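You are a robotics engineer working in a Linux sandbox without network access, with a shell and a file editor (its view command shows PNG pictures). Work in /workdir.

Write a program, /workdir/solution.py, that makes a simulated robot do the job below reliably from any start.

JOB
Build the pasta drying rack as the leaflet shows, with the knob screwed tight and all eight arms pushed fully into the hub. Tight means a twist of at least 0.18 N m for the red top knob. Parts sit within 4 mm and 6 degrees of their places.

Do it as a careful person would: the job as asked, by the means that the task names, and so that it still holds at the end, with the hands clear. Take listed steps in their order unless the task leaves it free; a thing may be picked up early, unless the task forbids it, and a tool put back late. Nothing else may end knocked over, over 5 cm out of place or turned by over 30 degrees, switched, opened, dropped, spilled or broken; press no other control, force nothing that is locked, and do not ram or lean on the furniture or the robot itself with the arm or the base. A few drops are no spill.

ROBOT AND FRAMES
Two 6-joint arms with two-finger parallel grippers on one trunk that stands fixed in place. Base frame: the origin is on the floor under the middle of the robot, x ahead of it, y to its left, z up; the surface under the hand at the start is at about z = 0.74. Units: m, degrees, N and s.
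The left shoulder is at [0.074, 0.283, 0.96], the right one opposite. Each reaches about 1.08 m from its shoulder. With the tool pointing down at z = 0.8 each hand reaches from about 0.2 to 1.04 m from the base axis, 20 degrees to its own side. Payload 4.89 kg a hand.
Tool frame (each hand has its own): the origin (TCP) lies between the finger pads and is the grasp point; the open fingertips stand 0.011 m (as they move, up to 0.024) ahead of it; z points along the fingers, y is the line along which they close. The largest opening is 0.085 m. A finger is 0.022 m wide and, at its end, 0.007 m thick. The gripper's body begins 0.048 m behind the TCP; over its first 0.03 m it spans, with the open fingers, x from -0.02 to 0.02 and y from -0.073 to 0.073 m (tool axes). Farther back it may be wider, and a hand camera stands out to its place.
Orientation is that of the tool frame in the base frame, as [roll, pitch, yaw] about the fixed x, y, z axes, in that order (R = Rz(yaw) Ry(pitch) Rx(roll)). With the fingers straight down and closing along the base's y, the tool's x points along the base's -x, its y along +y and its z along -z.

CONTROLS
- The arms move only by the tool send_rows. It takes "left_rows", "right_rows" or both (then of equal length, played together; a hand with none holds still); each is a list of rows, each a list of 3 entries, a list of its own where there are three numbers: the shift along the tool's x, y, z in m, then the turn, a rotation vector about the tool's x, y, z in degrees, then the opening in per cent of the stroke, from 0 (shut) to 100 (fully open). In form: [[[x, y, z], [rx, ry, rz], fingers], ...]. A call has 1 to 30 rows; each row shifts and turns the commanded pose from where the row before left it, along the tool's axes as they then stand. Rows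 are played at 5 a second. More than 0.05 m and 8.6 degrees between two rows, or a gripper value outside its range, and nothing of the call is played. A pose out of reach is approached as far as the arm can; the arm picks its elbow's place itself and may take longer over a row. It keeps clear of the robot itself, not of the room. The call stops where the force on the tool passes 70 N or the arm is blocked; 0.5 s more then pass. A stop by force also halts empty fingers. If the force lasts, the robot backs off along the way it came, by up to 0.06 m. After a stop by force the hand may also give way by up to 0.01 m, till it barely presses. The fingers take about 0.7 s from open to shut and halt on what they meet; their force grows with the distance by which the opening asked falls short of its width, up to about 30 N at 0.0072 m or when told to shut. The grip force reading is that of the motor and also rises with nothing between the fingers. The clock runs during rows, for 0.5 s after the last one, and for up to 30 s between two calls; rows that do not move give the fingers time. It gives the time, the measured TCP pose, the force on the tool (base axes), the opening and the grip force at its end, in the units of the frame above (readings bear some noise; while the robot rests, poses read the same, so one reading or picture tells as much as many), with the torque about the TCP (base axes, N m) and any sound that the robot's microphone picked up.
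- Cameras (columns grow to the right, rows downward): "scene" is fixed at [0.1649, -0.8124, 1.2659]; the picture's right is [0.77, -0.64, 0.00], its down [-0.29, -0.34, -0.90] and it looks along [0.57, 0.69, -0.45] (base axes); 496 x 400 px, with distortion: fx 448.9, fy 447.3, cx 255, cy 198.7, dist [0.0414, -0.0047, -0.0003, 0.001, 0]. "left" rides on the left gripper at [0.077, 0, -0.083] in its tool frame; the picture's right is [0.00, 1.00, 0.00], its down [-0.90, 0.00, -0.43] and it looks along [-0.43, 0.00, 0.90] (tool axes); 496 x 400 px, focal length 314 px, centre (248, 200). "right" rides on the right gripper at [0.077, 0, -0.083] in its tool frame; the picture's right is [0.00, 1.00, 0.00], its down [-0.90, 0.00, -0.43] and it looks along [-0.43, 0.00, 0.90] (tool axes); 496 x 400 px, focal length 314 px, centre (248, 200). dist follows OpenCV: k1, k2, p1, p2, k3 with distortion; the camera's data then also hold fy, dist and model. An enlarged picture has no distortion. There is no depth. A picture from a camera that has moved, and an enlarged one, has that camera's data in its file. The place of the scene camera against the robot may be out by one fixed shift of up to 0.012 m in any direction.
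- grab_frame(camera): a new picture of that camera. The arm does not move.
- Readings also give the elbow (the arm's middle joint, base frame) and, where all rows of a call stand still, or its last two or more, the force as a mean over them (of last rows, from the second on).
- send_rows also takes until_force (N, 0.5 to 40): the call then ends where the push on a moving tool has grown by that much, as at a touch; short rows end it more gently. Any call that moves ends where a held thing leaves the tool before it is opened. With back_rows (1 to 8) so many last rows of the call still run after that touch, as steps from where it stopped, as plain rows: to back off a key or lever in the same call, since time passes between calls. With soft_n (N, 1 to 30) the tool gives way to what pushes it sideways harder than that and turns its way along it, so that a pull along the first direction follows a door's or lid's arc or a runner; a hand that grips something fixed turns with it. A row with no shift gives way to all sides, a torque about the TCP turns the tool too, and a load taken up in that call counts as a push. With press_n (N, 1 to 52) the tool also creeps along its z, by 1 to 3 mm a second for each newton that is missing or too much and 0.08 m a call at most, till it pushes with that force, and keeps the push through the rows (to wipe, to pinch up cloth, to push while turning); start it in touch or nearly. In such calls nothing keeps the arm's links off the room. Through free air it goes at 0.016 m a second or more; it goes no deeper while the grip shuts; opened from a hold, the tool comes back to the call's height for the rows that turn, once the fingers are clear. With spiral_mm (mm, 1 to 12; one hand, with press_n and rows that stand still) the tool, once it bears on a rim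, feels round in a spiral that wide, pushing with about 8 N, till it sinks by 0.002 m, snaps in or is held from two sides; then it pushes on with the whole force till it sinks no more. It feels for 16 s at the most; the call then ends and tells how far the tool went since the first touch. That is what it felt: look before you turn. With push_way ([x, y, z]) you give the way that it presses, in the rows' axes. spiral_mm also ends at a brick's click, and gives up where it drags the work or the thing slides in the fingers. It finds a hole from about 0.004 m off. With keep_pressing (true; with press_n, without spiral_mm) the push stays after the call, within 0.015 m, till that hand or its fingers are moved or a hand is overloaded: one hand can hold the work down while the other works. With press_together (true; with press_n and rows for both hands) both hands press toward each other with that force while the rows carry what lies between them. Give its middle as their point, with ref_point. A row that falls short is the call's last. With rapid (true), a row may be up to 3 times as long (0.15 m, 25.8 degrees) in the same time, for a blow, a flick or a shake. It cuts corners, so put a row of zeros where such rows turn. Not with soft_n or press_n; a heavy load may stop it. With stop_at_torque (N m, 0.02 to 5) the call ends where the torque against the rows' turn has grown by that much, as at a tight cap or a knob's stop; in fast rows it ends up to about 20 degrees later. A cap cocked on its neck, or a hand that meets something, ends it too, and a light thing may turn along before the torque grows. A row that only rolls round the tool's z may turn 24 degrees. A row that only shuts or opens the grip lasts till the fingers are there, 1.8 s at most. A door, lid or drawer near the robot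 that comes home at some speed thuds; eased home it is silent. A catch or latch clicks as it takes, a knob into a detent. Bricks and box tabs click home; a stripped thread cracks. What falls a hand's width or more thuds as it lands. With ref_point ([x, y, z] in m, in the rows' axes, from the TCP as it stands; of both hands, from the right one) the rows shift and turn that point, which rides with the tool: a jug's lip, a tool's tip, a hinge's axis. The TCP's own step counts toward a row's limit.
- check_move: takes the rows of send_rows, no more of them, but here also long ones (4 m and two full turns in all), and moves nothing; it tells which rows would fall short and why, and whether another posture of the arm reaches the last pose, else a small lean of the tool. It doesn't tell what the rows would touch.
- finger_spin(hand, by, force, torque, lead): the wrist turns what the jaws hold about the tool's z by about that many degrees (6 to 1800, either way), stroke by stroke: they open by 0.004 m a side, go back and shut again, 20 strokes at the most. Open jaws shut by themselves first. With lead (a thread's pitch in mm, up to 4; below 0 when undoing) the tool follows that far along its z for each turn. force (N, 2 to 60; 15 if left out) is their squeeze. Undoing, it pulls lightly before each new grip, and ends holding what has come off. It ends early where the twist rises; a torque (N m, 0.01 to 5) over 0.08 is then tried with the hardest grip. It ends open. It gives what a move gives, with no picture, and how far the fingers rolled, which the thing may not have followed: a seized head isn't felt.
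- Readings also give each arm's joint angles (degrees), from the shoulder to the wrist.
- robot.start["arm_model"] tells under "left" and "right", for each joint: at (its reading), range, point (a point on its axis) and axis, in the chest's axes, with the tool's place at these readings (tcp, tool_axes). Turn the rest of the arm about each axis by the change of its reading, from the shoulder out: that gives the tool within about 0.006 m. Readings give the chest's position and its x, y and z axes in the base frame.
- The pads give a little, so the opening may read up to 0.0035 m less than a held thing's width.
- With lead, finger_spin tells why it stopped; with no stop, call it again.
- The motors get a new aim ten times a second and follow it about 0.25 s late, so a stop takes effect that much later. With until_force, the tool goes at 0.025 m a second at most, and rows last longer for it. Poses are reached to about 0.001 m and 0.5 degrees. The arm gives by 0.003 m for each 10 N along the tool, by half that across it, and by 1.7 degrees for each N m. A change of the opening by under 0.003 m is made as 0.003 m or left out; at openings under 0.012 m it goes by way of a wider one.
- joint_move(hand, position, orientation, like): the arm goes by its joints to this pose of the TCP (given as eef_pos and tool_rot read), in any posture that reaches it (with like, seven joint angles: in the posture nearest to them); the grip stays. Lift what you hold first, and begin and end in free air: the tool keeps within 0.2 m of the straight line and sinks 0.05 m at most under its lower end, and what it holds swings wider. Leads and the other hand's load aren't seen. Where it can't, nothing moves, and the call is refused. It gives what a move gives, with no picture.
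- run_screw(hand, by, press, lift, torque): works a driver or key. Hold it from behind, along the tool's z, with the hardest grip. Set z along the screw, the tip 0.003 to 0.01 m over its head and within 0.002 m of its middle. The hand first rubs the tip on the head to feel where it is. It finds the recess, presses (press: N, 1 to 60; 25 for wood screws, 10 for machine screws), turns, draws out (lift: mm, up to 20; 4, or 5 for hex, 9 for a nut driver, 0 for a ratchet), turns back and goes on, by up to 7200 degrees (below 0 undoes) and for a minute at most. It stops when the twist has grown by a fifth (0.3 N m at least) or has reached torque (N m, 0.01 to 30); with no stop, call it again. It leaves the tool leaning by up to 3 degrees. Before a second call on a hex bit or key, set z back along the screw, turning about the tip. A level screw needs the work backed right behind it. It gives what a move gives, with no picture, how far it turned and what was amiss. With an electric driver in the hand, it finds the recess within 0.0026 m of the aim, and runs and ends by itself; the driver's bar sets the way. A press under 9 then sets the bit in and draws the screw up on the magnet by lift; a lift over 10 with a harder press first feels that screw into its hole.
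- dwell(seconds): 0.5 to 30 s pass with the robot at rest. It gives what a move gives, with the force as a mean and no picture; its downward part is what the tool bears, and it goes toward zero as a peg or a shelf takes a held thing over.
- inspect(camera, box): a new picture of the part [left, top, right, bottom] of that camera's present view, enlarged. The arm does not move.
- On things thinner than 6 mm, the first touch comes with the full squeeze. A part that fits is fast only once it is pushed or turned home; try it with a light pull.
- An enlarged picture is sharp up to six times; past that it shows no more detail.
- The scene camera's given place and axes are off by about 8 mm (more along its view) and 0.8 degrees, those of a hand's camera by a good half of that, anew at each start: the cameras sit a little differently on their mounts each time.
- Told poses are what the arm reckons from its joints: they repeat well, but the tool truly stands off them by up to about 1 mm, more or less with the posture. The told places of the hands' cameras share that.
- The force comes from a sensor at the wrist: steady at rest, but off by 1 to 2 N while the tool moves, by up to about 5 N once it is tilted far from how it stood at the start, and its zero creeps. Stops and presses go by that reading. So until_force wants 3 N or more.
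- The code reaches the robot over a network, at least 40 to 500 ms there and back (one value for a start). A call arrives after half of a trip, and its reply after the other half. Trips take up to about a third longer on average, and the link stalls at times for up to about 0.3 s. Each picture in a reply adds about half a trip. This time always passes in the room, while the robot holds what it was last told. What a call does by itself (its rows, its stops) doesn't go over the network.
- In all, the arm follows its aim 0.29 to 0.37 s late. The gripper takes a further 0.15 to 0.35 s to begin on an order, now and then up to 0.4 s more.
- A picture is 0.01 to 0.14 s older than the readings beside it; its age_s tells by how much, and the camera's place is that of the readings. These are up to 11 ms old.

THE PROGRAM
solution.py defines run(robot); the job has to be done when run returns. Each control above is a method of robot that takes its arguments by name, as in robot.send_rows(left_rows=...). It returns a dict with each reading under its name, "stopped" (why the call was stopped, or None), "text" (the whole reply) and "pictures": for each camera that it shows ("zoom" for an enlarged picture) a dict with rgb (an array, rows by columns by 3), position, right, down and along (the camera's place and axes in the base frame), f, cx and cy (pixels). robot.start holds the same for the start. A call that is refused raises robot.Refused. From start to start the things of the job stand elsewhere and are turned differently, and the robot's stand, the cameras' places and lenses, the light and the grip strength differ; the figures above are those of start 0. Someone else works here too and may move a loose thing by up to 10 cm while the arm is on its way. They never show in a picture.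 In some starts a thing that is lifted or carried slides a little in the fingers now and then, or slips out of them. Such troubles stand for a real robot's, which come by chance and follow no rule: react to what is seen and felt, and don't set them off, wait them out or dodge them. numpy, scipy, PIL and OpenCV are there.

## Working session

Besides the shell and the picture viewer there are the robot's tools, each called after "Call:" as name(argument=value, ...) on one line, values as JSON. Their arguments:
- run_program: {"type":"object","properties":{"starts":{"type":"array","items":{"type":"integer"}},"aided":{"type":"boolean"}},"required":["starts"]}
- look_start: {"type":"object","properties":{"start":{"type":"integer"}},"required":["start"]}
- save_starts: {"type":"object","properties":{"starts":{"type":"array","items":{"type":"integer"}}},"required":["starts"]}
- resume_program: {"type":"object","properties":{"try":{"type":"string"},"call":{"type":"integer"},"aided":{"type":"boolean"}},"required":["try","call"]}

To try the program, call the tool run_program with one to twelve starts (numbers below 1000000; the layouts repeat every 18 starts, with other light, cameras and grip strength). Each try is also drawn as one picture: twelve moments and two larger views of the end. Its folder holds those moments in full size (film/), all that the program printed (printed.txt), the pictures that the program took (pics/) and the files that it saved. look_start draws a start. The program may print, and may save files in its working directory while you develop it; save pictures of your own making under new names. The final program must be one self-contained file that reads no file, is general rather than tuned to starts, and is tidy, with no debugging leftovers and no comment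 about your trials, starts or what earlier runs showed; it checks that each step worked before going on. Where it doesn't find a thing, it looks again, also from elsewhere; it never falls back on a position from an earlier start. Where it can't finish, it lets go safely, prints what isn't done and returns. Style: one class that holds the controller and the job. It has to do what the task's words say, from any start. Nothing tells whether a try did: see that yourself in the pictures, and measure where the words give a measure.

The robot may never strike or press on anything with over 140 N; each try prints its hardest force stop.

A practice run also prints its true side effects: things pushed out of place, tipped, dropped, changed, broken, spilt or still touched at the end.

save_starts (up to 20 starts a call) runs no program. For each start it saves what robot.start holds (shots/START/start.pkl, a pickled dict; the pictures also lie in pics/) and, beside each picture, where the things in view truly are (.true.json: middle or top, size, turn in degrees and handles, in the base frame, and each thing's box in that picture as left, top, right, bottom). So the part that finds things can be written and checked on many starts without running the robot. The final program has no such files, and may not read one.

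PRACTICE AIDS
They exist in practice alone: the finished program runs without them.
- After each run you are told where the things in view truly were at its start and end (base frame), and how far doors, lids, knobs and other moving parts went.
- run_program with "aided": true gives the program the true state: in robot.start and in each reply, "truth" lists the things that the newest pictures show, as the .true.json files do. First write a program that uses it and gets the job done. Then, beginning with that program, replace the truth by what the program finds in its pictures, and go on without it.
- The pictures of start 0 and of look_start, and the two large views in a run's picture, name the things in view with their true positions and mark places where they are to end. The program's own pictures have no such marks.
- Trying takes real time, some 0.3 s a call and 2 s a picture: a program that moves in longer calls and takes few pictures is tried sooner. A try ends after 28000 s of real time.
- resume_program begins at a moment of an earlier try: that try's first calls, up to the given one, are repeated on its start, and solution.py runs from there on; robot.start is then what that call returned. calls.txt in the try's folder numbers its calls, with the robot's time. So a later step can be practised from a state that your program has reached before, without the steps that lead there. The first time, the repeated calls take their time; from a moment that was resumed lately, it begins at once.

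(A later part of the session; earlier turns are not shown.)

```bash
cd /workdir && cat src/a_geometry.py src/b_shapes.py src/c_robot.py
```

```text
"""Builds the pasta drying rack: feet, post, hub, collar, knob and eight arms."""
from contextlib import suppress
from functools import cache
from itertools import chain, product
from types import SimpleNamespace as Record

import cv2
import numpy as np
from numpy.linalg import inv as inverse
from scipy import ndimage
from scipy.spatial import ConvexHull, cKDTree
from scipy.spatial.transform import Rotation

X, Y, Z = np.eye(3)


# ---------------------------------------------------------------- poses (4 x 4 matrices)

def pose(place=(0, 0, 0), axes=np.eye(3)):
    out = np.eye(4)
    out[:3, :3], out[:3, 3] = axes, place
    return out


def shift(*vector):
    return pose(np.ravel(vector))


def turn(axis, degrees):
    return pose(axes=Rotation.from_rotvec(np.radians(degrees) * np.asarray(axis)).as_matrix())


def twist(vector):
    """The pose of a shift (m) and a rotation vector (radians)."""
    return pose(vector[:3], cv2.Rodrigues(np.asarray(vector[3:], float))[0])


def apply(frame, points):
    return np.asarray(points) @ frame[:3, :3].T + frame[:3, 3]


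def length(vectors):
    return np.linalg.norm(vectors, axis=-1)


def unit(vector):
    return np.asarray(vector) / max(length(vector), 1e-12)


def heading(vector):
    return np.degrees(np.arctan2(vector[1], vector[0]))


def angle(a, b):
    return np.degrees(np.arccos(np.clip(unit(a) @ unit(b), -1, 1)))


def rotation_vector(start, end):
    """The turn from one pose to another, in degrees about the axes of the first."""
    return Rotation.from_matrix(start[:3, :3].T @ end[:3, :3]).as_rotvec(degrees=True)


def swing(start, end):
    """The least turn that takes one direction to another."""
    return turn(unit(np.cross(start, end)), angle(start, end))


def about(centre, motion):
    return shift(centre) @ motion @ shift(-np.asarray(centre))


def tool_down(place, yaw=0.0, tilt=0.0):
    """A tool pose with the fingers down; a positive tilt swings them to the camera's side."""
    return shift(place) @ turn(Z, yaw) @ turn(Y, 180 + tilt)


# ---------------------------------------------------------------- the parts

FOOT_HEIGHT, POST_BODY, HUB_HEIGHT, COLLAR_HEIGHT = 0.028, 0.200, 0.028, 0.012
THREAD_LENGTH, THREAD_PITCH_MM = 0.0073, 1.25
HUB_RADIUS, HOLE_DEPTH, ARM_LENGTH = 0.029, 0.016, 0.140


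def ring(radius, z, corners=32):
    around = (np.arange(corners) + 0.5) * 2 * np.pi / corners
    return np.c_[radius * np.cos(around), radius * np.sin(around), np.full(corners, z)] / 1000


def polygon(width, z, corners):
    return ring(width / 2 / np.cos(np.pi / corners), z, corners)


def turned(*profile):
    """A convex solid turned about z, from (z, radius) pairs in mm."""
    return np.vstack([ring(radius, z) for z, radius in profile])


def prism(corners, *profile):
    """A convex prism along z, from (z, width across the flats) pairs in mm."""
    return np.vstack([polygon(width, z, corners) for z, width in profile])


def plank(*profile):
    """A convex piece of a foot, from (x, z) pairs in mm."""
    return np.array([(x, y, z) for x, z in profile for y in (-18, 18)]) / 1000


def cuboid(low, high):
    return np.array(list(product(*zip(low, high)))) / 1000


def solid(corners, colour):
    planes = np.unique(ConvexHull(corners).equations.round(6), axis=0)
    return Record(corners=corners, planes=planes, colour=colour, middle=corners.mean(0),
                  radius=length(corners - corners.mean(0)).max())


def shape(pieces, rims=(), middle=0.0, spacing=0.003):
    """Convex solids and hole rims with their colours, the middle, and points on the surface."""
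    solids, skin = [solid(*piece) for piece in pieces], []
    for each in solids:
        low, high = each.corners.min(0) - 0.002, each.corners.max(0) + 0.002
        grid = np.stack(np.meshgrid(*map(np.arange, low, high, [spacing] * 3)), -1).reshape(-1, 3)
        outside = grid @ each.planes[:, :3].T + each.planes[:, 3]
        gap, face = outside.max(1), outside.argmax(1)
        near = abs(gap) < 0.6 * spacing
        skin.append(grid[near] - gap[near, None] * each.planes[face[near], :3])
    return Record(solids=solids, rims=rims, middle=middle * Z, skin=np.vstack(skin))


def foot(notch_up):
    outer = [(110, 0), (110, 16.4), (70.7, 28)]
    if notch_up:
        half = plank((18.2, 0), *outer, (19.6, 28), (18.2, 26.6))
    else:
        half = plank((18.2, 1.4), (19.6, 0), *outer, (18.2, 28))
    low = 0 if notch_up else 14
    bridge = plank((-18.2, low), (18.2, low), (18.2, low + 14), (-18.2, low + 14))
    rims = [(polygon(16.3, low + 14, 4), Z, "wood"), (polygon(16.3, low, 4), -Z, "wood")]
    return shape([(half, "wood"), (half * (-1, 1, 1), "wood"), (bridge, "wood")], rims, 0.014)


BALL = (turned((125, 5), (128, 7.4), (132, 8), (136, 7.4), (140, 4)), "red")
SHAPES = {
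    "lower foot": foot(notch_up=True),
    "upper foot": foot(notch_up=False),
    "post": shape([(prism(4, (-26.7, 12.6), (-24.8, 16), (0, 16)), "wood"),
                   (turned((0, 17), (9, 17), (20, 12)), "wood"),
                   (turned((20, 12), (29.3, 14.6), (39.7, 12)), "wood"),
                   (turned((39.7, 12), (174.5, 12)), "wood"),
                   (turned((174.5, 12), (187.6, 17), (200, 17)), "wood"),
                   (prism(4, (200, 12), (223.7, 12), (226.2, 8)), "wood"),
                   (turned((226.2, 3.8), (252, 3.8)), "steel")], middle=0.105),
    "hub": shape([(prism(8, (0, 58), (28, 58)), "red")],
                 [(polygon(12.35, 28, 4), Z, "red"), (polygon(12.35, 0, 4), -Z, "red")], 0.014),
    "collar": shape([(turned((0, 16.6), (0.4, 17), (11.6, 17), (12, 16.6)), "wood")],
                    [(ring(4.4, 12), Z, "wood"), (ring(4.4, 0), -Z, "wood")], 0.006),
    "knob": shape([(turned((0, 12), (3.7, 12)), "red"),
                   (turned((3.7, 12), (6.9, 16), (22.7, 16), (28.8, 12), (30.3, 4)), "red")],
                  [(ring(4, 0), -Z, "red")], 0.015),
    "arm": shape([(turned((0, 3.7), (2.1, 5), (125, 5)), "wood"), BALL], middle=0.070),
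    "ball": shape([BALL], middle=0.132),
    "tip": shape([(turned((0, 3.7), (2.1, 5), (6, 5)), "wood"), (turned((6, 5), (60, 5)), "steel")]),
    "tray": shape([(cuboid((-130, -40, 0), (130, 40, 4)), "wood"),
                   (cuboid((-130, -40, 4), (130, -30, 20)), "wood"),
                   (cuboid((-130, 30, 4), (130, 40, 20)), "wood")], middle=0.010),
    "block": shape([(prism(4, (0, 60), (30, 60)), "wood")], middle=0.015),
}

# The rim of a hole in the hub, in the frame of the arm that it takes.
MOUTH = Record(solids=[], rims=[(ring(5.8, 1000 * HOLE_DEPTH), Z, "red")], middle=HOLE_DEPTH * Z)

# Where each part sits in the frame of the lower foot.
SEATS = {
    "lower foot": pose(),
    "upper foot": turn(Z, 90),
    "post": shift(FOOT_HEIGHT * Z),
    "hub": shift((FOOT_HEIGHT + POST_BODY) * Z),
    "collar": shift((FOOT_HEIGHT + POST_BODY + HUB_HEIGHT) * Z),
    "knob": shift((FOOT_HEIGHT + POST_BODY + HUB_HEIGHT + COLLAR_HEIGHT) * Z),
}


def arm_seat(hole):
    """Where an arm sits in the frame of the lower foot; its z runs from its tip to its ball."""
    return SEATS["hub"] @ turn(Z, 45 * hole) @ shift(HUB_RADIUS - HOLE_DEPTH, 0, HUB_HEIGHT / 2) @ turn(Y, 90)


def joined(placed):
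    """One shape out of (kind, pose) pairs."""
    placed = [(SHAPES[kind], at) for kind, at in placed]
    return Record(
        solids=[solid(apply(at, s.corners), s.colour) for each, at in placed for s in each.solids],
        rims=[(apply(at, rim), at[:3, :3] @ out, colour) for each, at in placed for rim, out, colour in each.rims],
        middle=apply(placed[0][1], placed[0][0].middle),
        skin=np.vstack([apply(at, each.skin) for each, at in placed]))


def part(kind, at):
    return Record(kind=kind, shape=SHAPES[kind], at=at)


def middle(thing):
    return apply(thing.at, thing.shape.middle)


def skin(thing):
    return apply(thing.at, thing.shape.skin)


def without(things, *left_out):
    return [thing for thing in things if not any(thing is each for each in left_out)]


# ---------------------------------------------------------------- the robot's arms

STROKE = 0.085
CAMERA_TILT = 25.45
MOUNT = shift(0.077, 0, -0.0825) @ turn(Y, -CAMERA_TILT) @ turn(Z, 90)
SHOULDER = np.array([0.06, -0.42, 0.96])
UPPER_ARM, FOREARM, ELBOW_OFFSET, WRIST_OFFSET, WRIST_LINK, HAND_LINK = 0.425, 0.392, 0.007, 0.127, 0.1, 0.242
JOINT_LOW = np.array([-100, -60, 22, -62, 22, -172])
JOINT_HIGH = np.array([100, 100, 155, 268, 158, 172])
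MIRROR = {"right": np.eye(4), "left": np.diag([1.0, -1, 1, 1])}
OTHER = {"right": "left", "left": "right"}


def linkage(joints):
    """The right arm's tool pose, and its links as (from, to, radius), at these joint angles."""
    pan, lift, elbow, pitch, swing, roll = np.radians(joints)
    ahead = np.array([np.cos(pan), np.sin(pan), 0])
    side = np.array([-ahead[1], ahead[0], 0])
    bend = SHOULDER + ELBOW_OFFSET * side + UPPER_ARM * (np.sin(lift) * ahead + np.cos(lift) * Z)
    first = bend + FOREARM * (np.sin(lift + elbow) * ahead + np.cos(lift + elbow) * Z)
    second = first + WRIST_OFFSET * side
    slope = lift + elbow - pitch
    link = np.cos(slope) * ahead - np.sin(slope) * Z
    third = second + WRIST_LINK * link
    z = np.cos(swing) * side - np.sin(swing) * (np.cos(slope) * Z + np.sin(slope) * ahead)
    x = -np.cos(roll) * link - np.sin(roll) * np.cross(z, link)
    links = [(bend - 0.01 * side, bend + 0.13 * side, 0.065), (bend, first, 0.05), (first - 0.02 * side, second, 0.05),
             (second - 0.02 * link, third + 0.01 * link, 0.048), (third - 0.02 * z, third + 0.09 * z, 0.045)]
    return pose(third + HAND_LINK * z, np.c_[x, np.cross(z, x), z]), links


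def tool_at(hand, joints):
    return MIRROR[hand] @ linkage(joints)[0] @ MIRROR[hand]


def links_at(hand, joints):
    return [(apply(MIRROR[hand], a), apply(MIRROR[hand], b), radius) for a, b, radius in linkage(joints)[1]]


def joints_for(hand, tool, margin=0.0):
    """The joint angles for a tool pose, or None where it is out of comfortable reach."""
    tool = MIRROR[hand] @ tool @ MIRROR[hand]
    x, z = tool[:3, 0], tool[:3, 2]
    third = tool[:3, 3] - HAND_LINK * z - SHOULDER
    reach = np.hypot(third[0], third[1])
    if reach < 0.2:
        return None
    pan = np.arctan2(third[1], third[0]) - np.arcsin((ELBOW_OFFSET + WRIST_OFFSET) / reach)
    ahead = np.array([np.cos(pan), np.sin(pan), 0])
    swing = np.arccos(np.clip(z[1] * ahead[0] - z[0] * ahead[1], -1, 1))
    slope = np.arctan2(-z @ ahead, -z[2])
    link = np.cos(slope) * ahead - np.sin(slope) * Z
    first = third - WRIST_LINK * link
    out, up = first @ ahead, first[2]
    bent = (out ** 2 + up ** 2 - UPPER_ARM ** 2 - FOREARM ** 2) / (2 * UPPER_ARM * FOREARM)
    if abs(bent) > 1:
        return None
    elbow = np.arccos(bent)
    lift = np.arctan2(out, up) - np.arctan2(FOREARM * np.sin(elbow), UPPER_ARM + FOREARM * bent)
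    roll = np.arctan2(-x @ np.cross(z, link), -x @ link)
    joints = np.degrees([pan, lift, elbow, lift + elbow - slope, swing, roll])
    joints[3] = (joints[3] + 76) % 360 - 76
    return joints if (joints > JOINT_LOW + margin).all() and (joints < JOINT_HIGH - margin).all() else None


def fingertip(opening):
    """How far the fingertips stand ahead of the TCP."""
    return np.sqrt(0.0573 ** 2 - (opening / 2 - 0.0055) ** 2) - 0.0327


def hand_boxes(opening):
    """The hand as (low, high) boxes in the tool frame, for its half with y > 0."""
    pad, tip = opening / 2, fingertip(opening)
    return np.array([[(-0.011, pad, tip - 0.014), (0.011, pad + 0.008, tip)],
                     [(-0.011, pad, tip - 0.040), (0.011, pad + 0.014, tip - 0.014)],
                     [(-0.018, max(pad - 0.004, 0), -0.05), (0.018, pad + 0.026, tip - 0.040)],
                     [(-0.020, 0, -0.11), (0.020, 0.072, -0.048)],
                     [(-0.056, 0, -0.16), (0.040, 0.040, -0.083)],
                     [(0.030, 0, -0.12), (0.102, 0.016, -0.079)]])


def hand_shape(opening):
    """What of the hand can hide something from a camera."""
    return Record(solids=[solid(cuboid((low[0] - 1, 500 * opening, low[2] - 1), high + 1) * (1, side, 1), "hand")
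                          for low, high in 1000 * hand_boxes(opening)[:3] for side in (1, -1)])


def hand_heights(tool, opening):
    """The lowest point of each of the hand's boxes."""
    boxes, up = hand_boxes(opening), tool[2, :3]
    return tool[2, 3] + (boxes[..., ::2] * up[::2]).min(1).sum(1) - boxes[:, 1, 1] * abs(up[1])


def hand_gaps(tool, opening, points):
    """The distance of each point from the hand."""
    local = apply(inverse(tool), points)
    local[:, 1] = abs(local[:, 1])
    boxes = hand_boxes(opening)[:, :, None]
    beyond = np.maximum(boxes[:, 0] - local, local - boxes[:, 1])
    return (length(np.maximum(beyond, 0)) + np.minimum(beyond.max(2), 0)).min(0)


def link_balls(hand, joints):
    """The forearm and wrist as centres and radii of balls."""
    balls = [(centre, radius) for a, b, radius in links_at(hand, joints)
             for centre in np.linspace(a, b, int(length(b - a) / 0.035) + 2)]
    return np.array([b[0] for b in balls]), np.array([b[1] for b in balls])


def straight(start, end, step=0.045, degrees=8.0):
    """Poses along a straight line, without the first one."""
    spin = rotation_vector(start, end)
    count = int(max(length(end[:3, 3] - start[:3, 3]) / step, length(spin) / degrees)) + 1
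    return [shift((end[:3, 3] - start[:3, 3]) * share) @ start @ turn(spin, share)
            for share in np.arange(1, count + 1) / count]


def by_joints(hand, start, end):
    """Poses along an even turn of all joints, without the first one."""
    count = int(abs(end - start).max() / 8) + 1
    while True:
        poses = [tool_at(hand, joints) for joints in np.linspace(start, end, count + 1)]
        worst = max(max(length(b[:3, 3] - a[:3, 3]) / 0.046, length(rotation_vector(a, b)) / 8.2)
                    for a, b in zip(poses, poses[1:]))
        if worst <= 1:
            return poses[1:]
        count = int(count * worst) + 1


def arm_points(hand, tool, opening):
    """Points on the surface of a hand and its arm."""
    boxes = [np.stack(np.meshgrid(*[np.linspace(a, b, int((b - a) / 0.008) + 2) for a, b in box.T]), -1).reshape(-1, 3)
             for box in hand_boxes(opening)]
    points = [apply(tool, np.vstack(boxes) * (1, side, 1)) for side in (1, -1)]
    joints = joints_for(hand, tool, -15)
    if joints is not None:
        ways = np.array([unit(way) for way in product((-1, 0, 1), repeat=3)])
        points += [centre + radius * ways for centre, radius in zip(*link_balls(hand, joints))]
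    return np.vstack(points)


def looking_at(target, distance, yaw=0.0, tilt=0.0):
    """The tool pose whose camera has the target a little above the middle of its picture."""
    camera = tool_down((0, 0, 0), yaw, tilt) @ MOUNT
    return tool_down(target - apply(camera, distance * unit([0, -0.15, 1])), yaw, tilt)
```

```bash
cd /workdir && cat src/d_vision.py src/e_search.py
```

```text
# ---------------------------------------------------------------- measuring in pictures

TABLE_COLOUR = np.array([72.0, 95.0, 80.0])


def colour_gain(rgb):
    """Factors that take out a camera's brightness and colour cast, judged by the green table."""
    smooth = cv2.GaussianBlur(rgb, (0, 0), 2).astype(np.float32).reshape(-1, 3)
    red, green, blue = smooth.T
    greenness = (2 * green - 1.5 * red - 0.5 * blue) / (smooth.sum(1) + 30)
    return TABLE_COLOUR / np.median(smooth[greenness > 0.6 * np.percentile(greenness, 90)], axis=0)


def colour_signals(rgb):
    red, green, blue = np.moveaxis(rgb, -1, 0)
    return {"red": red - 1.5 * green + 0.5 * blue, "wood": np.minimum(red - blue, 2 * (green - blue))}


def told_pose(picture):
    axes = np.c_[picture["right"], picture["down"], picture["along"]]
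    return pose(picture["position"], Rotation.from_matrix(axes).as_matrix())


def make_view(picture, gain, mount, mount_error, opening):
    """A hand camera's picture, ready for measuring."""
    told = told_pose(picture)
    tool = told @ inverse(mount)
    rgb = cv2.GaussianBlur((picture["rgb"] * gain).astype(np.float32), (0, 0), 0.7)
    return Record(rgb=rgb, signals=colour_signals(rgb), at=told @ mount_error, tool=tool,
                  focus=picture["f"], centre=np.array([picture["cx"], picture["cy"]]),
                  size=np.array(rgb.shape[1::-1]), cover=[Record(shape=hand_shape(opening), at=tool)])


def project(view, points):
    local = (points - view.at[:3, 3]) @ view.at[:3, :3]
    return local[..., :2] / np.maximum(local[..., 2:], 0.01) * view.focus + view.centre


def sample(image, pixels):
    pixels = (pixels - 0.5).astype(np.float32)
    return cv2.remap(image, pixels[..., 0], pixels[..., 1], cv2.INTER_LINEAR, borderMode=cv2.BORDER_REPLICATE)


def in_picture(view, pixels, border=3):
    return ((pixels > border) & (pixels < view.size - border)).all(-1)


def hidden(eye, points, things):
    """Which points one of the things hides from the eye."""
    covered = np.zeros(len(points), bool)
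    for thing in things:
        back = inverse(thing.at)
        start = apply(back, eye)
        rays = apply(back, points) - start
        span = length(rays)
        rays = rays / span[:, None]
        for each in thing.shape.solids:
            along = rays @ (each.middle - start)
            near = ~covered & (along ** 2 > length(each.middle - start) ** 2 - each.radius ** 2)
            if near.any():
                rate = rays[near] @ each.planes[:, :3].T + 1e-12
                crossing = -(each.planes[:, :3] @ start + each.planes[:, 3] + 0.0003) / rate
                enters = np.where(rate < 0, crossing, 0).max(1)
                leaves = np.where(rate > 0, crossing, 9).min(1)
                covered[near] = (enters < leaves) & (enters < span[near] - 0.002)
    return covered


def outline(thing, view, cover, step=3.0):
    """The visible edges of a thing: points in its frame, their outward normals in the picture, and colours."""
    eye = apply(inverse(thing.at), view.at[:3, 3])
    hulls = []
    for each in thing.shape.solids:
        pixels = project(view, apply(thing.at, each.corners))
        if (pixels.max(0) > 0).all() and (pixels.min(0) < view.size).all():
            order = cv2.convexHull(pixels.astype(np.float32), returnPoints=False)[:, 0]
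            hulls.append((each.corners[order], pixels[order], each.colour, 1))
    rims = [(rim, project(view, apply(thing.at, rim)), colour, -1) for rim, out, colour in thing.shape.rims
            if angle(out, eye - rim.mean(0)) < 72]
    points, normals, red = [np.zeros((0, 3))], [np.zeros((0, 2))], [np.zeros(0, bool)]
    for corners, pixels, colour, outward in hulls + rims:
        if colour == "steel":
            continue
        sides = np.roll(pixels, -1, 0) - pixels
        spans = length(sides) + 1e-9
        ends = np.r_[0, np.cumsum(spans)]
        marks = np.arange(step / 2, ends[-1], step)
        side = np.searchsorted(ends, marks) - 1
        share = ((marks - ends[side]) / spans[side])[:, None]
        found = corners[side] + (np.roll(corners, -1, 0) - corners)[side] * share
        winding = np.sign((pixels[:, 0] * sides[:, 1] - pixels[:, 1] * sides[:, 0]).sum())
        normal = outward * winding * sides[side, ::-1] * (1, -1) / spans[side, None]
        beside = project(view, apply(thing.at, found)) + 1.5 * normal
        keep = in_picture(view, beside, 4)
        for _, other, other_colour, _ in hulls if outward > 0 else ():
            if other is not pixels and other_colour == colour:
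                edges, offsets = np.roll(other, -1, 0) - other, beside[:, None] - other
                keep &= (edges[:, 0] * offsets[..., 1] < edges[:, 1] * offsets[..., 0]).any(1)
        points.append(found[keep])
        normals.append(normal[keep])
        red.append(np.full(keep.sum(), colour == "red"))
    points, normals, red = map(np.concatenate, (points, normals, red))
    seen = ~hidden(view.at[:3, 3], apply(thing.at, points), [thing, *cover, *view.cover])
    return points[seen], normals[seen], red[seen]


def find_edges(view, pixels, normals, red, reach):
    """How far along each normal the part's colour ends, and whether it does so clearly."""
    steps = np.arange(-int(reach) - 4, int(reach) + 5)
    lines = pixels[:, None] + normals[:, None] * steps[:, None]
    signal = np.where(red[:, None], sample(view.signals["red"], lines), sample(view.signals["wood"], lines))
    fall, steps = signal[:, :-2] - signal[:, 2:], steps[1:-1]
    best = (fall * np.exp(-0.5 * (steps / (reach + 1)) ** 2))[:, 2:-2].argmax(1) + 2
    around = np.take_along_axis(fall, best[:, None] + np.arange(-2, 3), 1)
    weights = np.maximum(around - 0.3 * around[:, 2:3], 0) + 1e-9
    inside = np.take_along_axis(signal, best[:, None] - 1, 1)[:, 0]
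    return steps[best] + weights @ np.arange(-2, 3) / weights.sum(1), (around[:, 2] > 5) & (inside > 8)


def freedom(pivot, millimetres, degrees):
    """How far a thing may be off its assumed pose, along and about the axes of a pivot."""
    return pivot, np.r_[np.broadcast_to(millimetres, 3) / 1000, np.radians(np.broadcast_to(degrees, 3))]


def edge_marks(thing, view, cover, reach):
    """The points of a thing's outline that have an edge within reach, and the pixels of those edges."""
    points, normals, red = outline(thing, view, cover)
    if not len(points):
        return None
    pixels = project(view, apply(thing.at, points))
    scale = view.focus / length(apply(thing.at, points.mean(0)) - view.at[:3, 3])
    offsets, clear = find_edges(view, pixels, normals, red, max(reach * scale, 1.5))
    return Record(thing=thing, view=view, points=points[clear], normals=normals[clear], red=red[clear],
                  edges=(pixels + normals * offsets[:, None])[clear], counts=np.bincount(red, minlength=2),
                  loose=max(0.4 * reach * scale, 0.6), near=max(0.0006 * scale, 1.0))


def misses(marks):
    """How many pixels each outline point lies beyond its edge."""
    return ((project(marks.view, apply(marks.thing.at, marks.points)) - marks.edges) * marks.normals).sum(1)


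def miss_rates(marks, pivot):
    """How the misses change with the six motions of the thing about its pivot, and those of the camera."""
    places = apply(marks.thing.at, marks.points)
    local = apply(inverse(marks.view.at), places)
    slope = np.c_[marks.normals, -(marks.normals * local[:, :2]).sum(1) / local[:, 2]] * marks.view.focus / local[:, 2:]
    turned_slope = slope @ marks.view.at[:3, :3].T @ pivot[:3, :3]
    return np.c_[turned_slope, np.cross(apply(inverse(pivot), places), turned_slope), -slope, -np.cross(local, slope)]


def rate(thing, own_marks):
    """Sets `seen`, the number of visible outline points, and `match`, the share of them that lie on an edge.

    Each colour of the thing counts alike, so that an arm whose ball is elsewhere does not match.
    """
    counts = sum((marks.counts for marks in own_marks), np.zeros(2))
    hits = sum((np.bincount(marks.red[abs(misses(marks)) < marks.near], minlength=2) for marks in own_marks), 0)
    colours = [each.colour for each in thing.shape.solids] + [colour for _, _, colour in thing.shape.rims]
    thing.seen, thing.match = int(counts.sum()), (hits / np.maximum(counts, 6))[np.isin(("wood", "red"), colours)].mean()


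def fit(movable, views, reaches, cover=(), adrift=(), drift=(2, 0.1)):
    """Moves things, given as (thing, freedom), until their outlines lie on the edges in the views.

    Each group of views that is adrift moves too, by about the drift (mm, degrees); these moves are returned.
    """
    things = [thing for thing, _ in movable]
    spreads = np.concatenate([spread for _, (_, spread) in movable] + [freedom(None, *drift)[1]] * len(adrift))
    guesses = [thing.at for thing in things]
    drifting = {id(view): (len(things) + number, view, view.at)
                for number, group in enumerate(adrift) for view in group}
    change, slots = np.zeros(len(spreads)), np.arange(len(spreads)).reshape(-1, 6)
    for reach in reaches:
        found = [[marks for view in views
                  if (marks := edge_marks(thing, view, [*without(things, thing), *cover], reach))] for thing in things]
        for _ in range(4):
            stiffness, pull = np.diag(spreads ** -2), -change / spreads ** 2
            for own, own_marks, (_, (pivot, _)) in zip(slots, found, movable):
                for marks in own_marks:
                    columns = np.r_[own, slots[drifting[id(marks.view)][0]]] if id(marks.view) in drifting else own
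                    rates, miss = miss_rates(marks, pivot)[:, :len(columns)], misses(marks)
                    weighted = rates.T / (1 + (miss / marks.loose) ** 2) ** 2 / (2 * marks.loose) ** 2
                    stiffness[np.ix_(columns, columns)] += weighted @ rates
                    pull[columns] -= weighted @ miss
            change += np.linalg.solve(stiffness, pull)
            for own, guess, (thing, (pivot, _)) in zip(slots, guesses, movable):
                thing.at = pivot @ twist(change[own]) @ inverse(pivot) @ guess
            for number, view, told in drifting.values():
                view.at = told @ twist(change[slots[number]])
    for thing, own_marks in zip(things, found):
        rate(thing, own_marks)
    return [twist(change[own]) for own in slots[len(things):]]


def locate(movable, views, cover=(), adrift=()):
    """Fits things that should be near their assumed poses; where they match badly, also from farther off."""
    things = [thing for thing, _ in movable]
    guesses, results = [(each, each.at) for each in (*things, *adrift)], []
    for reaches in ((0.005, 0.003), (0.016, 0.011, 0.007, 0.005, 0.003)):
        for each, at in guesses:
            each.at = at
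        fit(movable, views, (*reaches, 0.0015, 0.0008, 0.0004), cover, [[view] for view in adrift])
        results.append([dict(vars(thing)) for thing in things])
        if all(thing.match > 0.75 for thing in things):
            break
    for thing, best in zip(things, max(results, key=lambda result: sum(each["match"] for each in result))):
        vars(thing).update(best)


def locate_along(thing, slack, views, cover, farthest):
    """Fits a thing that may also have slid along its axis, by up to so much."""
    readings = []
    for slid in np.arange(0, farthest, 0.007):
        readings.append(part(thing.kind, thing.at @ shift(slid * Z)))
        locate([(readings[-1], slack)], views, cover)
        if readings[-1].match > 0.8:
            break
    vars(thing).update(vars(max(readings, key=lambda each: each.match)))
# ---------------------------------------------------------------- finding things on the table

CELL = 0.003
GRID = np.stack(np.meshgrid(np.arange(0.25, 1.3, CELL), np.arange(-0.95, 0.85, CELL), indexing="ij"), -1)
LEAFLET_WIDTH, LEAFLET_DEPTH, LEAFLET_HEIGHT = 0.42, 0.193, 0.265
KIT = {"lower foot": 1, "upper foot": 1, "post": 1, "hub": 1, "collar": 1, "knob": 1, "arm": 8}
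FEET = ("lower foot", "upper foot")
UPRIGHT, LYING = pose(), turn(Y, 90)

# The ways that each kind can rest, with the headings to try; larger kinds come first.
RESTS = {
    "tray": [(UPRIGHT, range(0, 180, 5))],
    "post": [(LYING, range(0, 360, 5))],
    "lower foot": [(UPRIGHT, range(0, 180, 5))],
    "upper foot": [(UPRIGHT, range(0, 180, 5))],
    "hub": [(UPRIGHT, range(0, 45, 15)), (LYING, range(0, 180, 15))],
    "block": [(UPRIGHT, range(0, 90, 15))],
    "knob": [(UPRIGHT, [0]), (LYING, range(0, 360, 30)), (turn(Y, 180), [0])],
    "arm": [(turn(Y, 88.7), range(0, 360, 5))],
    "collar": [(UPRIGHT, [0]), (LYING, range(0, 180, 15))],
}


def resting(kind, rest):
    """The pose of a part that rests on the plane z = 0, with its middle over the origin."""
    centred = rest @ shift(-SHAPES[kind].middle)
    return shift(-apply(centred, SHAPES[kind].skin)[:, 2].min() * Z) @ centred


def levelled(kind, at):
    """The resting pose over the origin that is nearest to a given attitude."""
    axis = at[:3, 2]
    level = unit(axis * (1, 1, 0)) + (0.023 * Z if kind == "arm" else 0)
    return resting(kind, swing(axis, np.sign(axis[2]) * Z if abs(axis[2]) > 0.7 else level) @ pose(axes=at[:3, :3]))


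@cache
def stencils(kind, way, yaw):
    """For each colour of a resting part, a filter that is positive on it and negative around it."""
    at = turn(Z, yaw) @ resting(kind, RESTS[kind][way][0])
    half = int(length(apply(at, SHAPES[kind].skin)[:, :2]).max() / CELL) + 5
    areas = {}
    for each in SHAPES[kind].solids:
        area = areas.setdefault(each.colour, np.zeros((8 * half + 4,) * 2, np.uint8))
        corners = (apply(at, each.corners)[:, 1::-1] / CELL + half) * 4 + 2
        cv2.fillConvexPoly(area, cv2.convexHull(corners.astype(np.int32)), 1)
    areas = {colour: area.reshape(2 * half + 1, 4, -1, 4).mean((1, 3)) for colour, area in areas.items()}
    beside = ndimage.distance_transform_edt(sum(areas.values()) < 0.3) > 1
    rings = {colour: beside & (ndimage.distance_transform_edt(area < 0.3) < 3.5) for colour, area in areas.items()}
    return {colour: (area / area.sum() - 0.8 * rings[colour] / rings[colour].sum()).astype(np.float32)
            for colour, area in areas.items() if colour != "steel"}


def from_above(view, height, masked=()):
    """The picture laid onto the grid at a height; black where it shows the hand, a masked thing or nothing."""
    rgb = view.rgb.copy()
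    for thing in (view.cover[0], *masked):
        for each in thing.shape.solids:
            hull = cv2.convexHull(project(view, apply(thing.at, each.corners)).astype(np.int32))
            cv2.polylines(cv2.fillConvexPoly(rgb, hull, 0), [hull], True, 0, 3)
    pixels = project(view, np.dstack([GRID, np.full(GRID.shape[:2], height)]))
    return sample(rgb, pixels) * in_picture(view, pixels, 1)[..., None]


def largest_patch(mask):
    labels, count = ndimage.label(mask)
    return labels == 1 + np.bincount(labels.ravel(), minlength=2)[1:].argmax()


def find_table(views, height):
    """The table top: its height, and for each grid cell how far that lies inside its edge."""
    green = np.zeros(GRID.shape[:2], bool)
    for view in views:
        r, g, b = np.moveaxis(from_above(view, height), -1, 0)
        green |= (g > 1.17 * r) & (g > 1.1 * b) & (g > 45)
    patch = cv2.morphologyEx(ndimage.binary_closing(green).astype(np.uint8), cv2.MORPH_OPEN, np.ones((19, 19)))
    top = np.zeros(patch.shape, np.uint8)
    cv2.fillConvexPoly(top, cv2.convexHull(np.argwhere(patch)[:, ::-1].astype(np.int32)), 1)
    inside = (ndimage.distance_transform_edt(top) - ndimage.distance_transform_edt(1 - top)) * CELL
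    return Record(height=height, inside=inside)


def cells(points):
    index = np.rint((np.asarray(points)[..., :2] - GRID[0, 0]) / CELL).astype(int)
    return tuple(np.moveaxis(np.clip(index, 0, np.array(GRID.shape[:2]) - 1), -1, 0))


def find_leaflet(views, table):
    """The leaflet, which stands like a tent, from its lower front edge; None where there is none."""
    white = np.zeros(GRID.shape[:2], bool)
    for view in views:
        r, g, b = np.moveaxis(from_above(view, table.height), -1, 0)
        white |= (r > 110) & (b > 0.85 * r) & (g < 1.13 * r)
    white = ndimage.binary_opening(white & (table.inside > 0.02), iterations=2)
    patch = largest_patch(ndimage.binary_closing(white, iterations=4))
    columns = np.flatnonzero(patch.any(0))
    if len(columns) * CELL < LEAFLET_WIDTH / 2:
        return None
    front = GRID[patch.argmax(0)[columns], columns]
    yaws = np.arange(-40, 40, 0.5)
    depths = front @ np.array([np.cos(np.radians(yaws)), np.sin(np.radians(yaws))])
    edge = np.percentile(depths, 10, axis=0)
    best = (abs(depths - edge) < 0.006).sum(0).argmax()
    ends = front[depths[:, best] < edge[best] + 0.04][[0, -1]]
    sideways = apply(turn(Z, -yaws[best]), [*ends.mean(0), 0])[1]
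    tent = np.array([(x, y, z) for x, z in ((0, 0), (LEAFLET_DEPTH / 2, LEAFLET_HEIGHT), (LEAFLET_DEPTH, 0))
                     for y in (-LEAFLET_WIDTH / 2, LEAFLET_WIDTH / 2)])
    return Record(kind="leaflet", shape=shape([(tent, "paper")], spacing=0.008),
                  at=turn(Z, yaws[best]) @ shift(edge[best], sideways, table.height))


def candidates(kind, maps, table):
    """Where the colour maps look like a resting part of this kind, the best first: (score, pose, eye)."""
    found = []
    for (eye, corner, colours), (way, (rest, yaws)) in product(maps, enumerate(RESTS[kind])):
        scores = np.array([np.min([cv2.filter2D(colours[colour], -1, stencil, borderType=cv2.BORDER_CONSTANT)
                                   for colour, stencil in stencils(kind, way, yaw).items()], axis=0) for yaw in yaws])
        best = scores.max(0)
        for row, column in np.argwhere((best > 0.2) & (best == ndimage.maximum_filter(best, 7))):
            at = shift(*GRID[corner[0] + row, corner[1] + column], table.height)
            found.append((best[row, column],
                          at @ turn(Z, yaws[scores[:, row, column].argmax()]) @ resting(kind, rest), eye))
    return sorted(found, key=lambda each: -each[0])


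def propped(at, eye):
    """Poses of an arm that look the same from the eye, with one end or both lying on something."""
    ends = apply(at, [0 * Z, ARM_LENGTH * Z])
    for rises in ((0.015, 0.015), (0, 0.03), (0.03, 0)):
        tip, ball = ends + (eye - ends) * (rises / (eye - ends)[:, 2])[:, None]
        yield shift(ball - ends[1]) @ about(ends[1], swing(ends[1] - ends[0], ball - tip)) @ at


def lying_freedom(thing, millimetres=6, degrees=5, least_rise=0):
    """The freedom of a loose thing, which may also lean on another one if it is long."""
    axis = thing.at[:3, 2] if thing.kind in ("arm", "post") else thing.at[:3, 0]
    rise, roll, lean = {"arm": (8, 0.01, 6), "post": (5, 20, 3)}.get(thing.kind, (1.5, 0.5, 0.5))
    return freedom(shift(middle(thing)) @ turn(Z, heading(axis)),
                   (millimetres, millimetres, max(rise, least_rise)), (roll, lean, degrees))


def footprint(things):
    covered = np.zeros(GRID.shape[:2], bool)
    for thing in things:
        covered[cells(skin(thing))] = True
    return cv2.dilate(covered.astype(np.uint8), np.ones((2, 2))) > 0


def overlap(thing, others):
    """The share of a thing that lies on or under others, seen from above; small things may lie in the tray."""
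    ignored = ("leaflet", "tray") if thing.kind in ("arm", "knob", "hub") else ("leaflet",)
    return footprint([other for other in others if other.kind not in ignored])[cells(skin(thing))].mean()


def best_reading(guess, views, cover, floor=None):
    """Fits a loose thing, trying also the poses and kinds that look almost the same.

    Where the height of the table is given as the floor, the thing is kept from sinking into it.
    """
    least_rise, finely = 15 if floor is None else 0, (0.005, 0.002, 0.001, 0.0005)
    readings = [part(guess.kind, guess.at)]
    fit([(readings[0], lying_freedom(guess, least_rise=least_rise))], views, (0.008, 0.005, 0.003, 0.0015), cover)
    if readings[0].match < 0.3:
        return readings[0]
    rolls = {"hub": (0, 45), "post": (0, 22.5, 45, 67.5)}.get(guess.kind, [0])
    readings = [part(kind, readings[0].at @ turn(Z, roll))
                for kind, roll in product(FEET if guess.kind in FEET else [guess.kind], rolls)]
    if guess.kind == "post":
        readings += [part("post", each.at @ about(POST_BODY / 2 * Z, turn(X, 180))) for each in readings]
    if guess.kind == "knob":
        place = shift(*middle(readings[0])[:2], skin(readings[0])[:, 2].min())
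        readings = [part("knob", place @ turn(Z, yaw) @ resting("knob", rest))
                    for rest, yaws in RESTS["knob"] for yaw in yaws]
    for each in readings:
        fit([(each, lying_freedom(each, least_rise=least_rise))], views, finely, cover)
    best = max(readings, key=lambda each: each.match + 0.05 * (each.at[2, 2] > 0.7))
    if floor is not None and skin(best)[:, 2].min() < floor - 0.0025:
        raised = [part(best.kind, shift(*middle(best)[:2], floor) @ way(best.kind, pose(axes=best.at[:3, :3])))
                  for way in (levelled, resting)]
        for each in raised:
            fit([(each, freedom(shift(middle(each)), (6, 6, 0.2), (0.1, 0.1, 5)))], views, finely, cover)
        best = max(raised, key=lambda each: each.match + 0.1 * (each is raised[0]))
    best.notch_up = readings[0].match - readings[-1].match
    return best


def colour_maps(views, table, known=()):
    """For each view, how red and how wooden the table looks in front of the leaflet."""
    free = table.inside > -0.03
    for thing in known:
        if thing.kind == "leaflet":
            local = apply(inverse(thing.at), np.dstack([GRID, np.zeros(free.shape)]))
            free &= (local[..., 0] < 0.005) | (abs(local[..., 1]) > LEAFLET_WIDTH / 2 + local[..., 0] / 4)
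    maps = []
    for view in views:
        rgb = from_above(view, table.height + 0.012, [thing for thing in known if thing.kind in KIT]) * free[..., None]
        for window in ndimage.find_objects(rgb.any(2).astype(int)):
            signals = colour_signals(rgb[window])
            maps.append((view.at[:3, 3], (window[0].start, window[1].start),
                         {"wood": np.clip(signals["wood"] / 70, 0, 1), "red": np.clip(signals["red"] / 45, 0, 1)}))
    return maps


def foot_places(views, table):
    """Poses at which the lower foot of a standing rack could be."""
    for _, at, _ in candidates("lower foot", colour_maps(views, table), table)[:8]:
        yield from (at @ turn(Z, yaw) for yaw in range(0, 360, 90))


def search(views, table, wanted, known=(), calibrated=True):
    """Looks for so many things of each kind, apart from the known ones."""
    maps, found = colour_maps(views, table, known), []
    for kind in RESTS:
        kinds = [each for each in (FEET if kind in FEET else [kind]) for _ in range(wanted.get(each, 0))]
        if not kinds or kind == FEET[1]:
            continue
        tried, chosen = [], []
        for score, at, eye in candidates(kind, maps, table):
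            sure = [other for other in tried if other.match > 0.8]
            if len(tried) >= 10 + 5 * len(kinds) or len(sure) >= len(kinds) and score < 0.5:
                break
            if overlap(part(kind, at), [*known, *found, *sure]) < 0.7:
                readings = []
                for guess in chain([at], propped(at, eye) if kind == "arm" and calibrated else []):
                    readings.append(best_reading(part(kind, guess), views, [*known, *found],
                                                 table.height if calibrated else None))
                    if readings[-1].match > 0.9:
                        break
                tried.append(max(readings, key=lambda each: each.match))
                tried[-1].score = score
        for thing in sorted(tried, key=lambda each: -each.match - each.score / 2):
            good = thing.match > (0.35 if kind == "tray" else 0.55) and thing.seen > 8
            if good and len(chosen) < len(kinds) and overlap(thing, [*known, *found, *chosen]) < 0.7:
                chosen.append(thing)
        if kind in FEET and len(chosen) == len(kinds) == 2:
            for thing, own in zip(sorted(chosen, key=lambda each: -each.notch_up), FEET):
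                thing.kind, thing.shape = own, SHAPES[own]
        found += chosen
    return found
```

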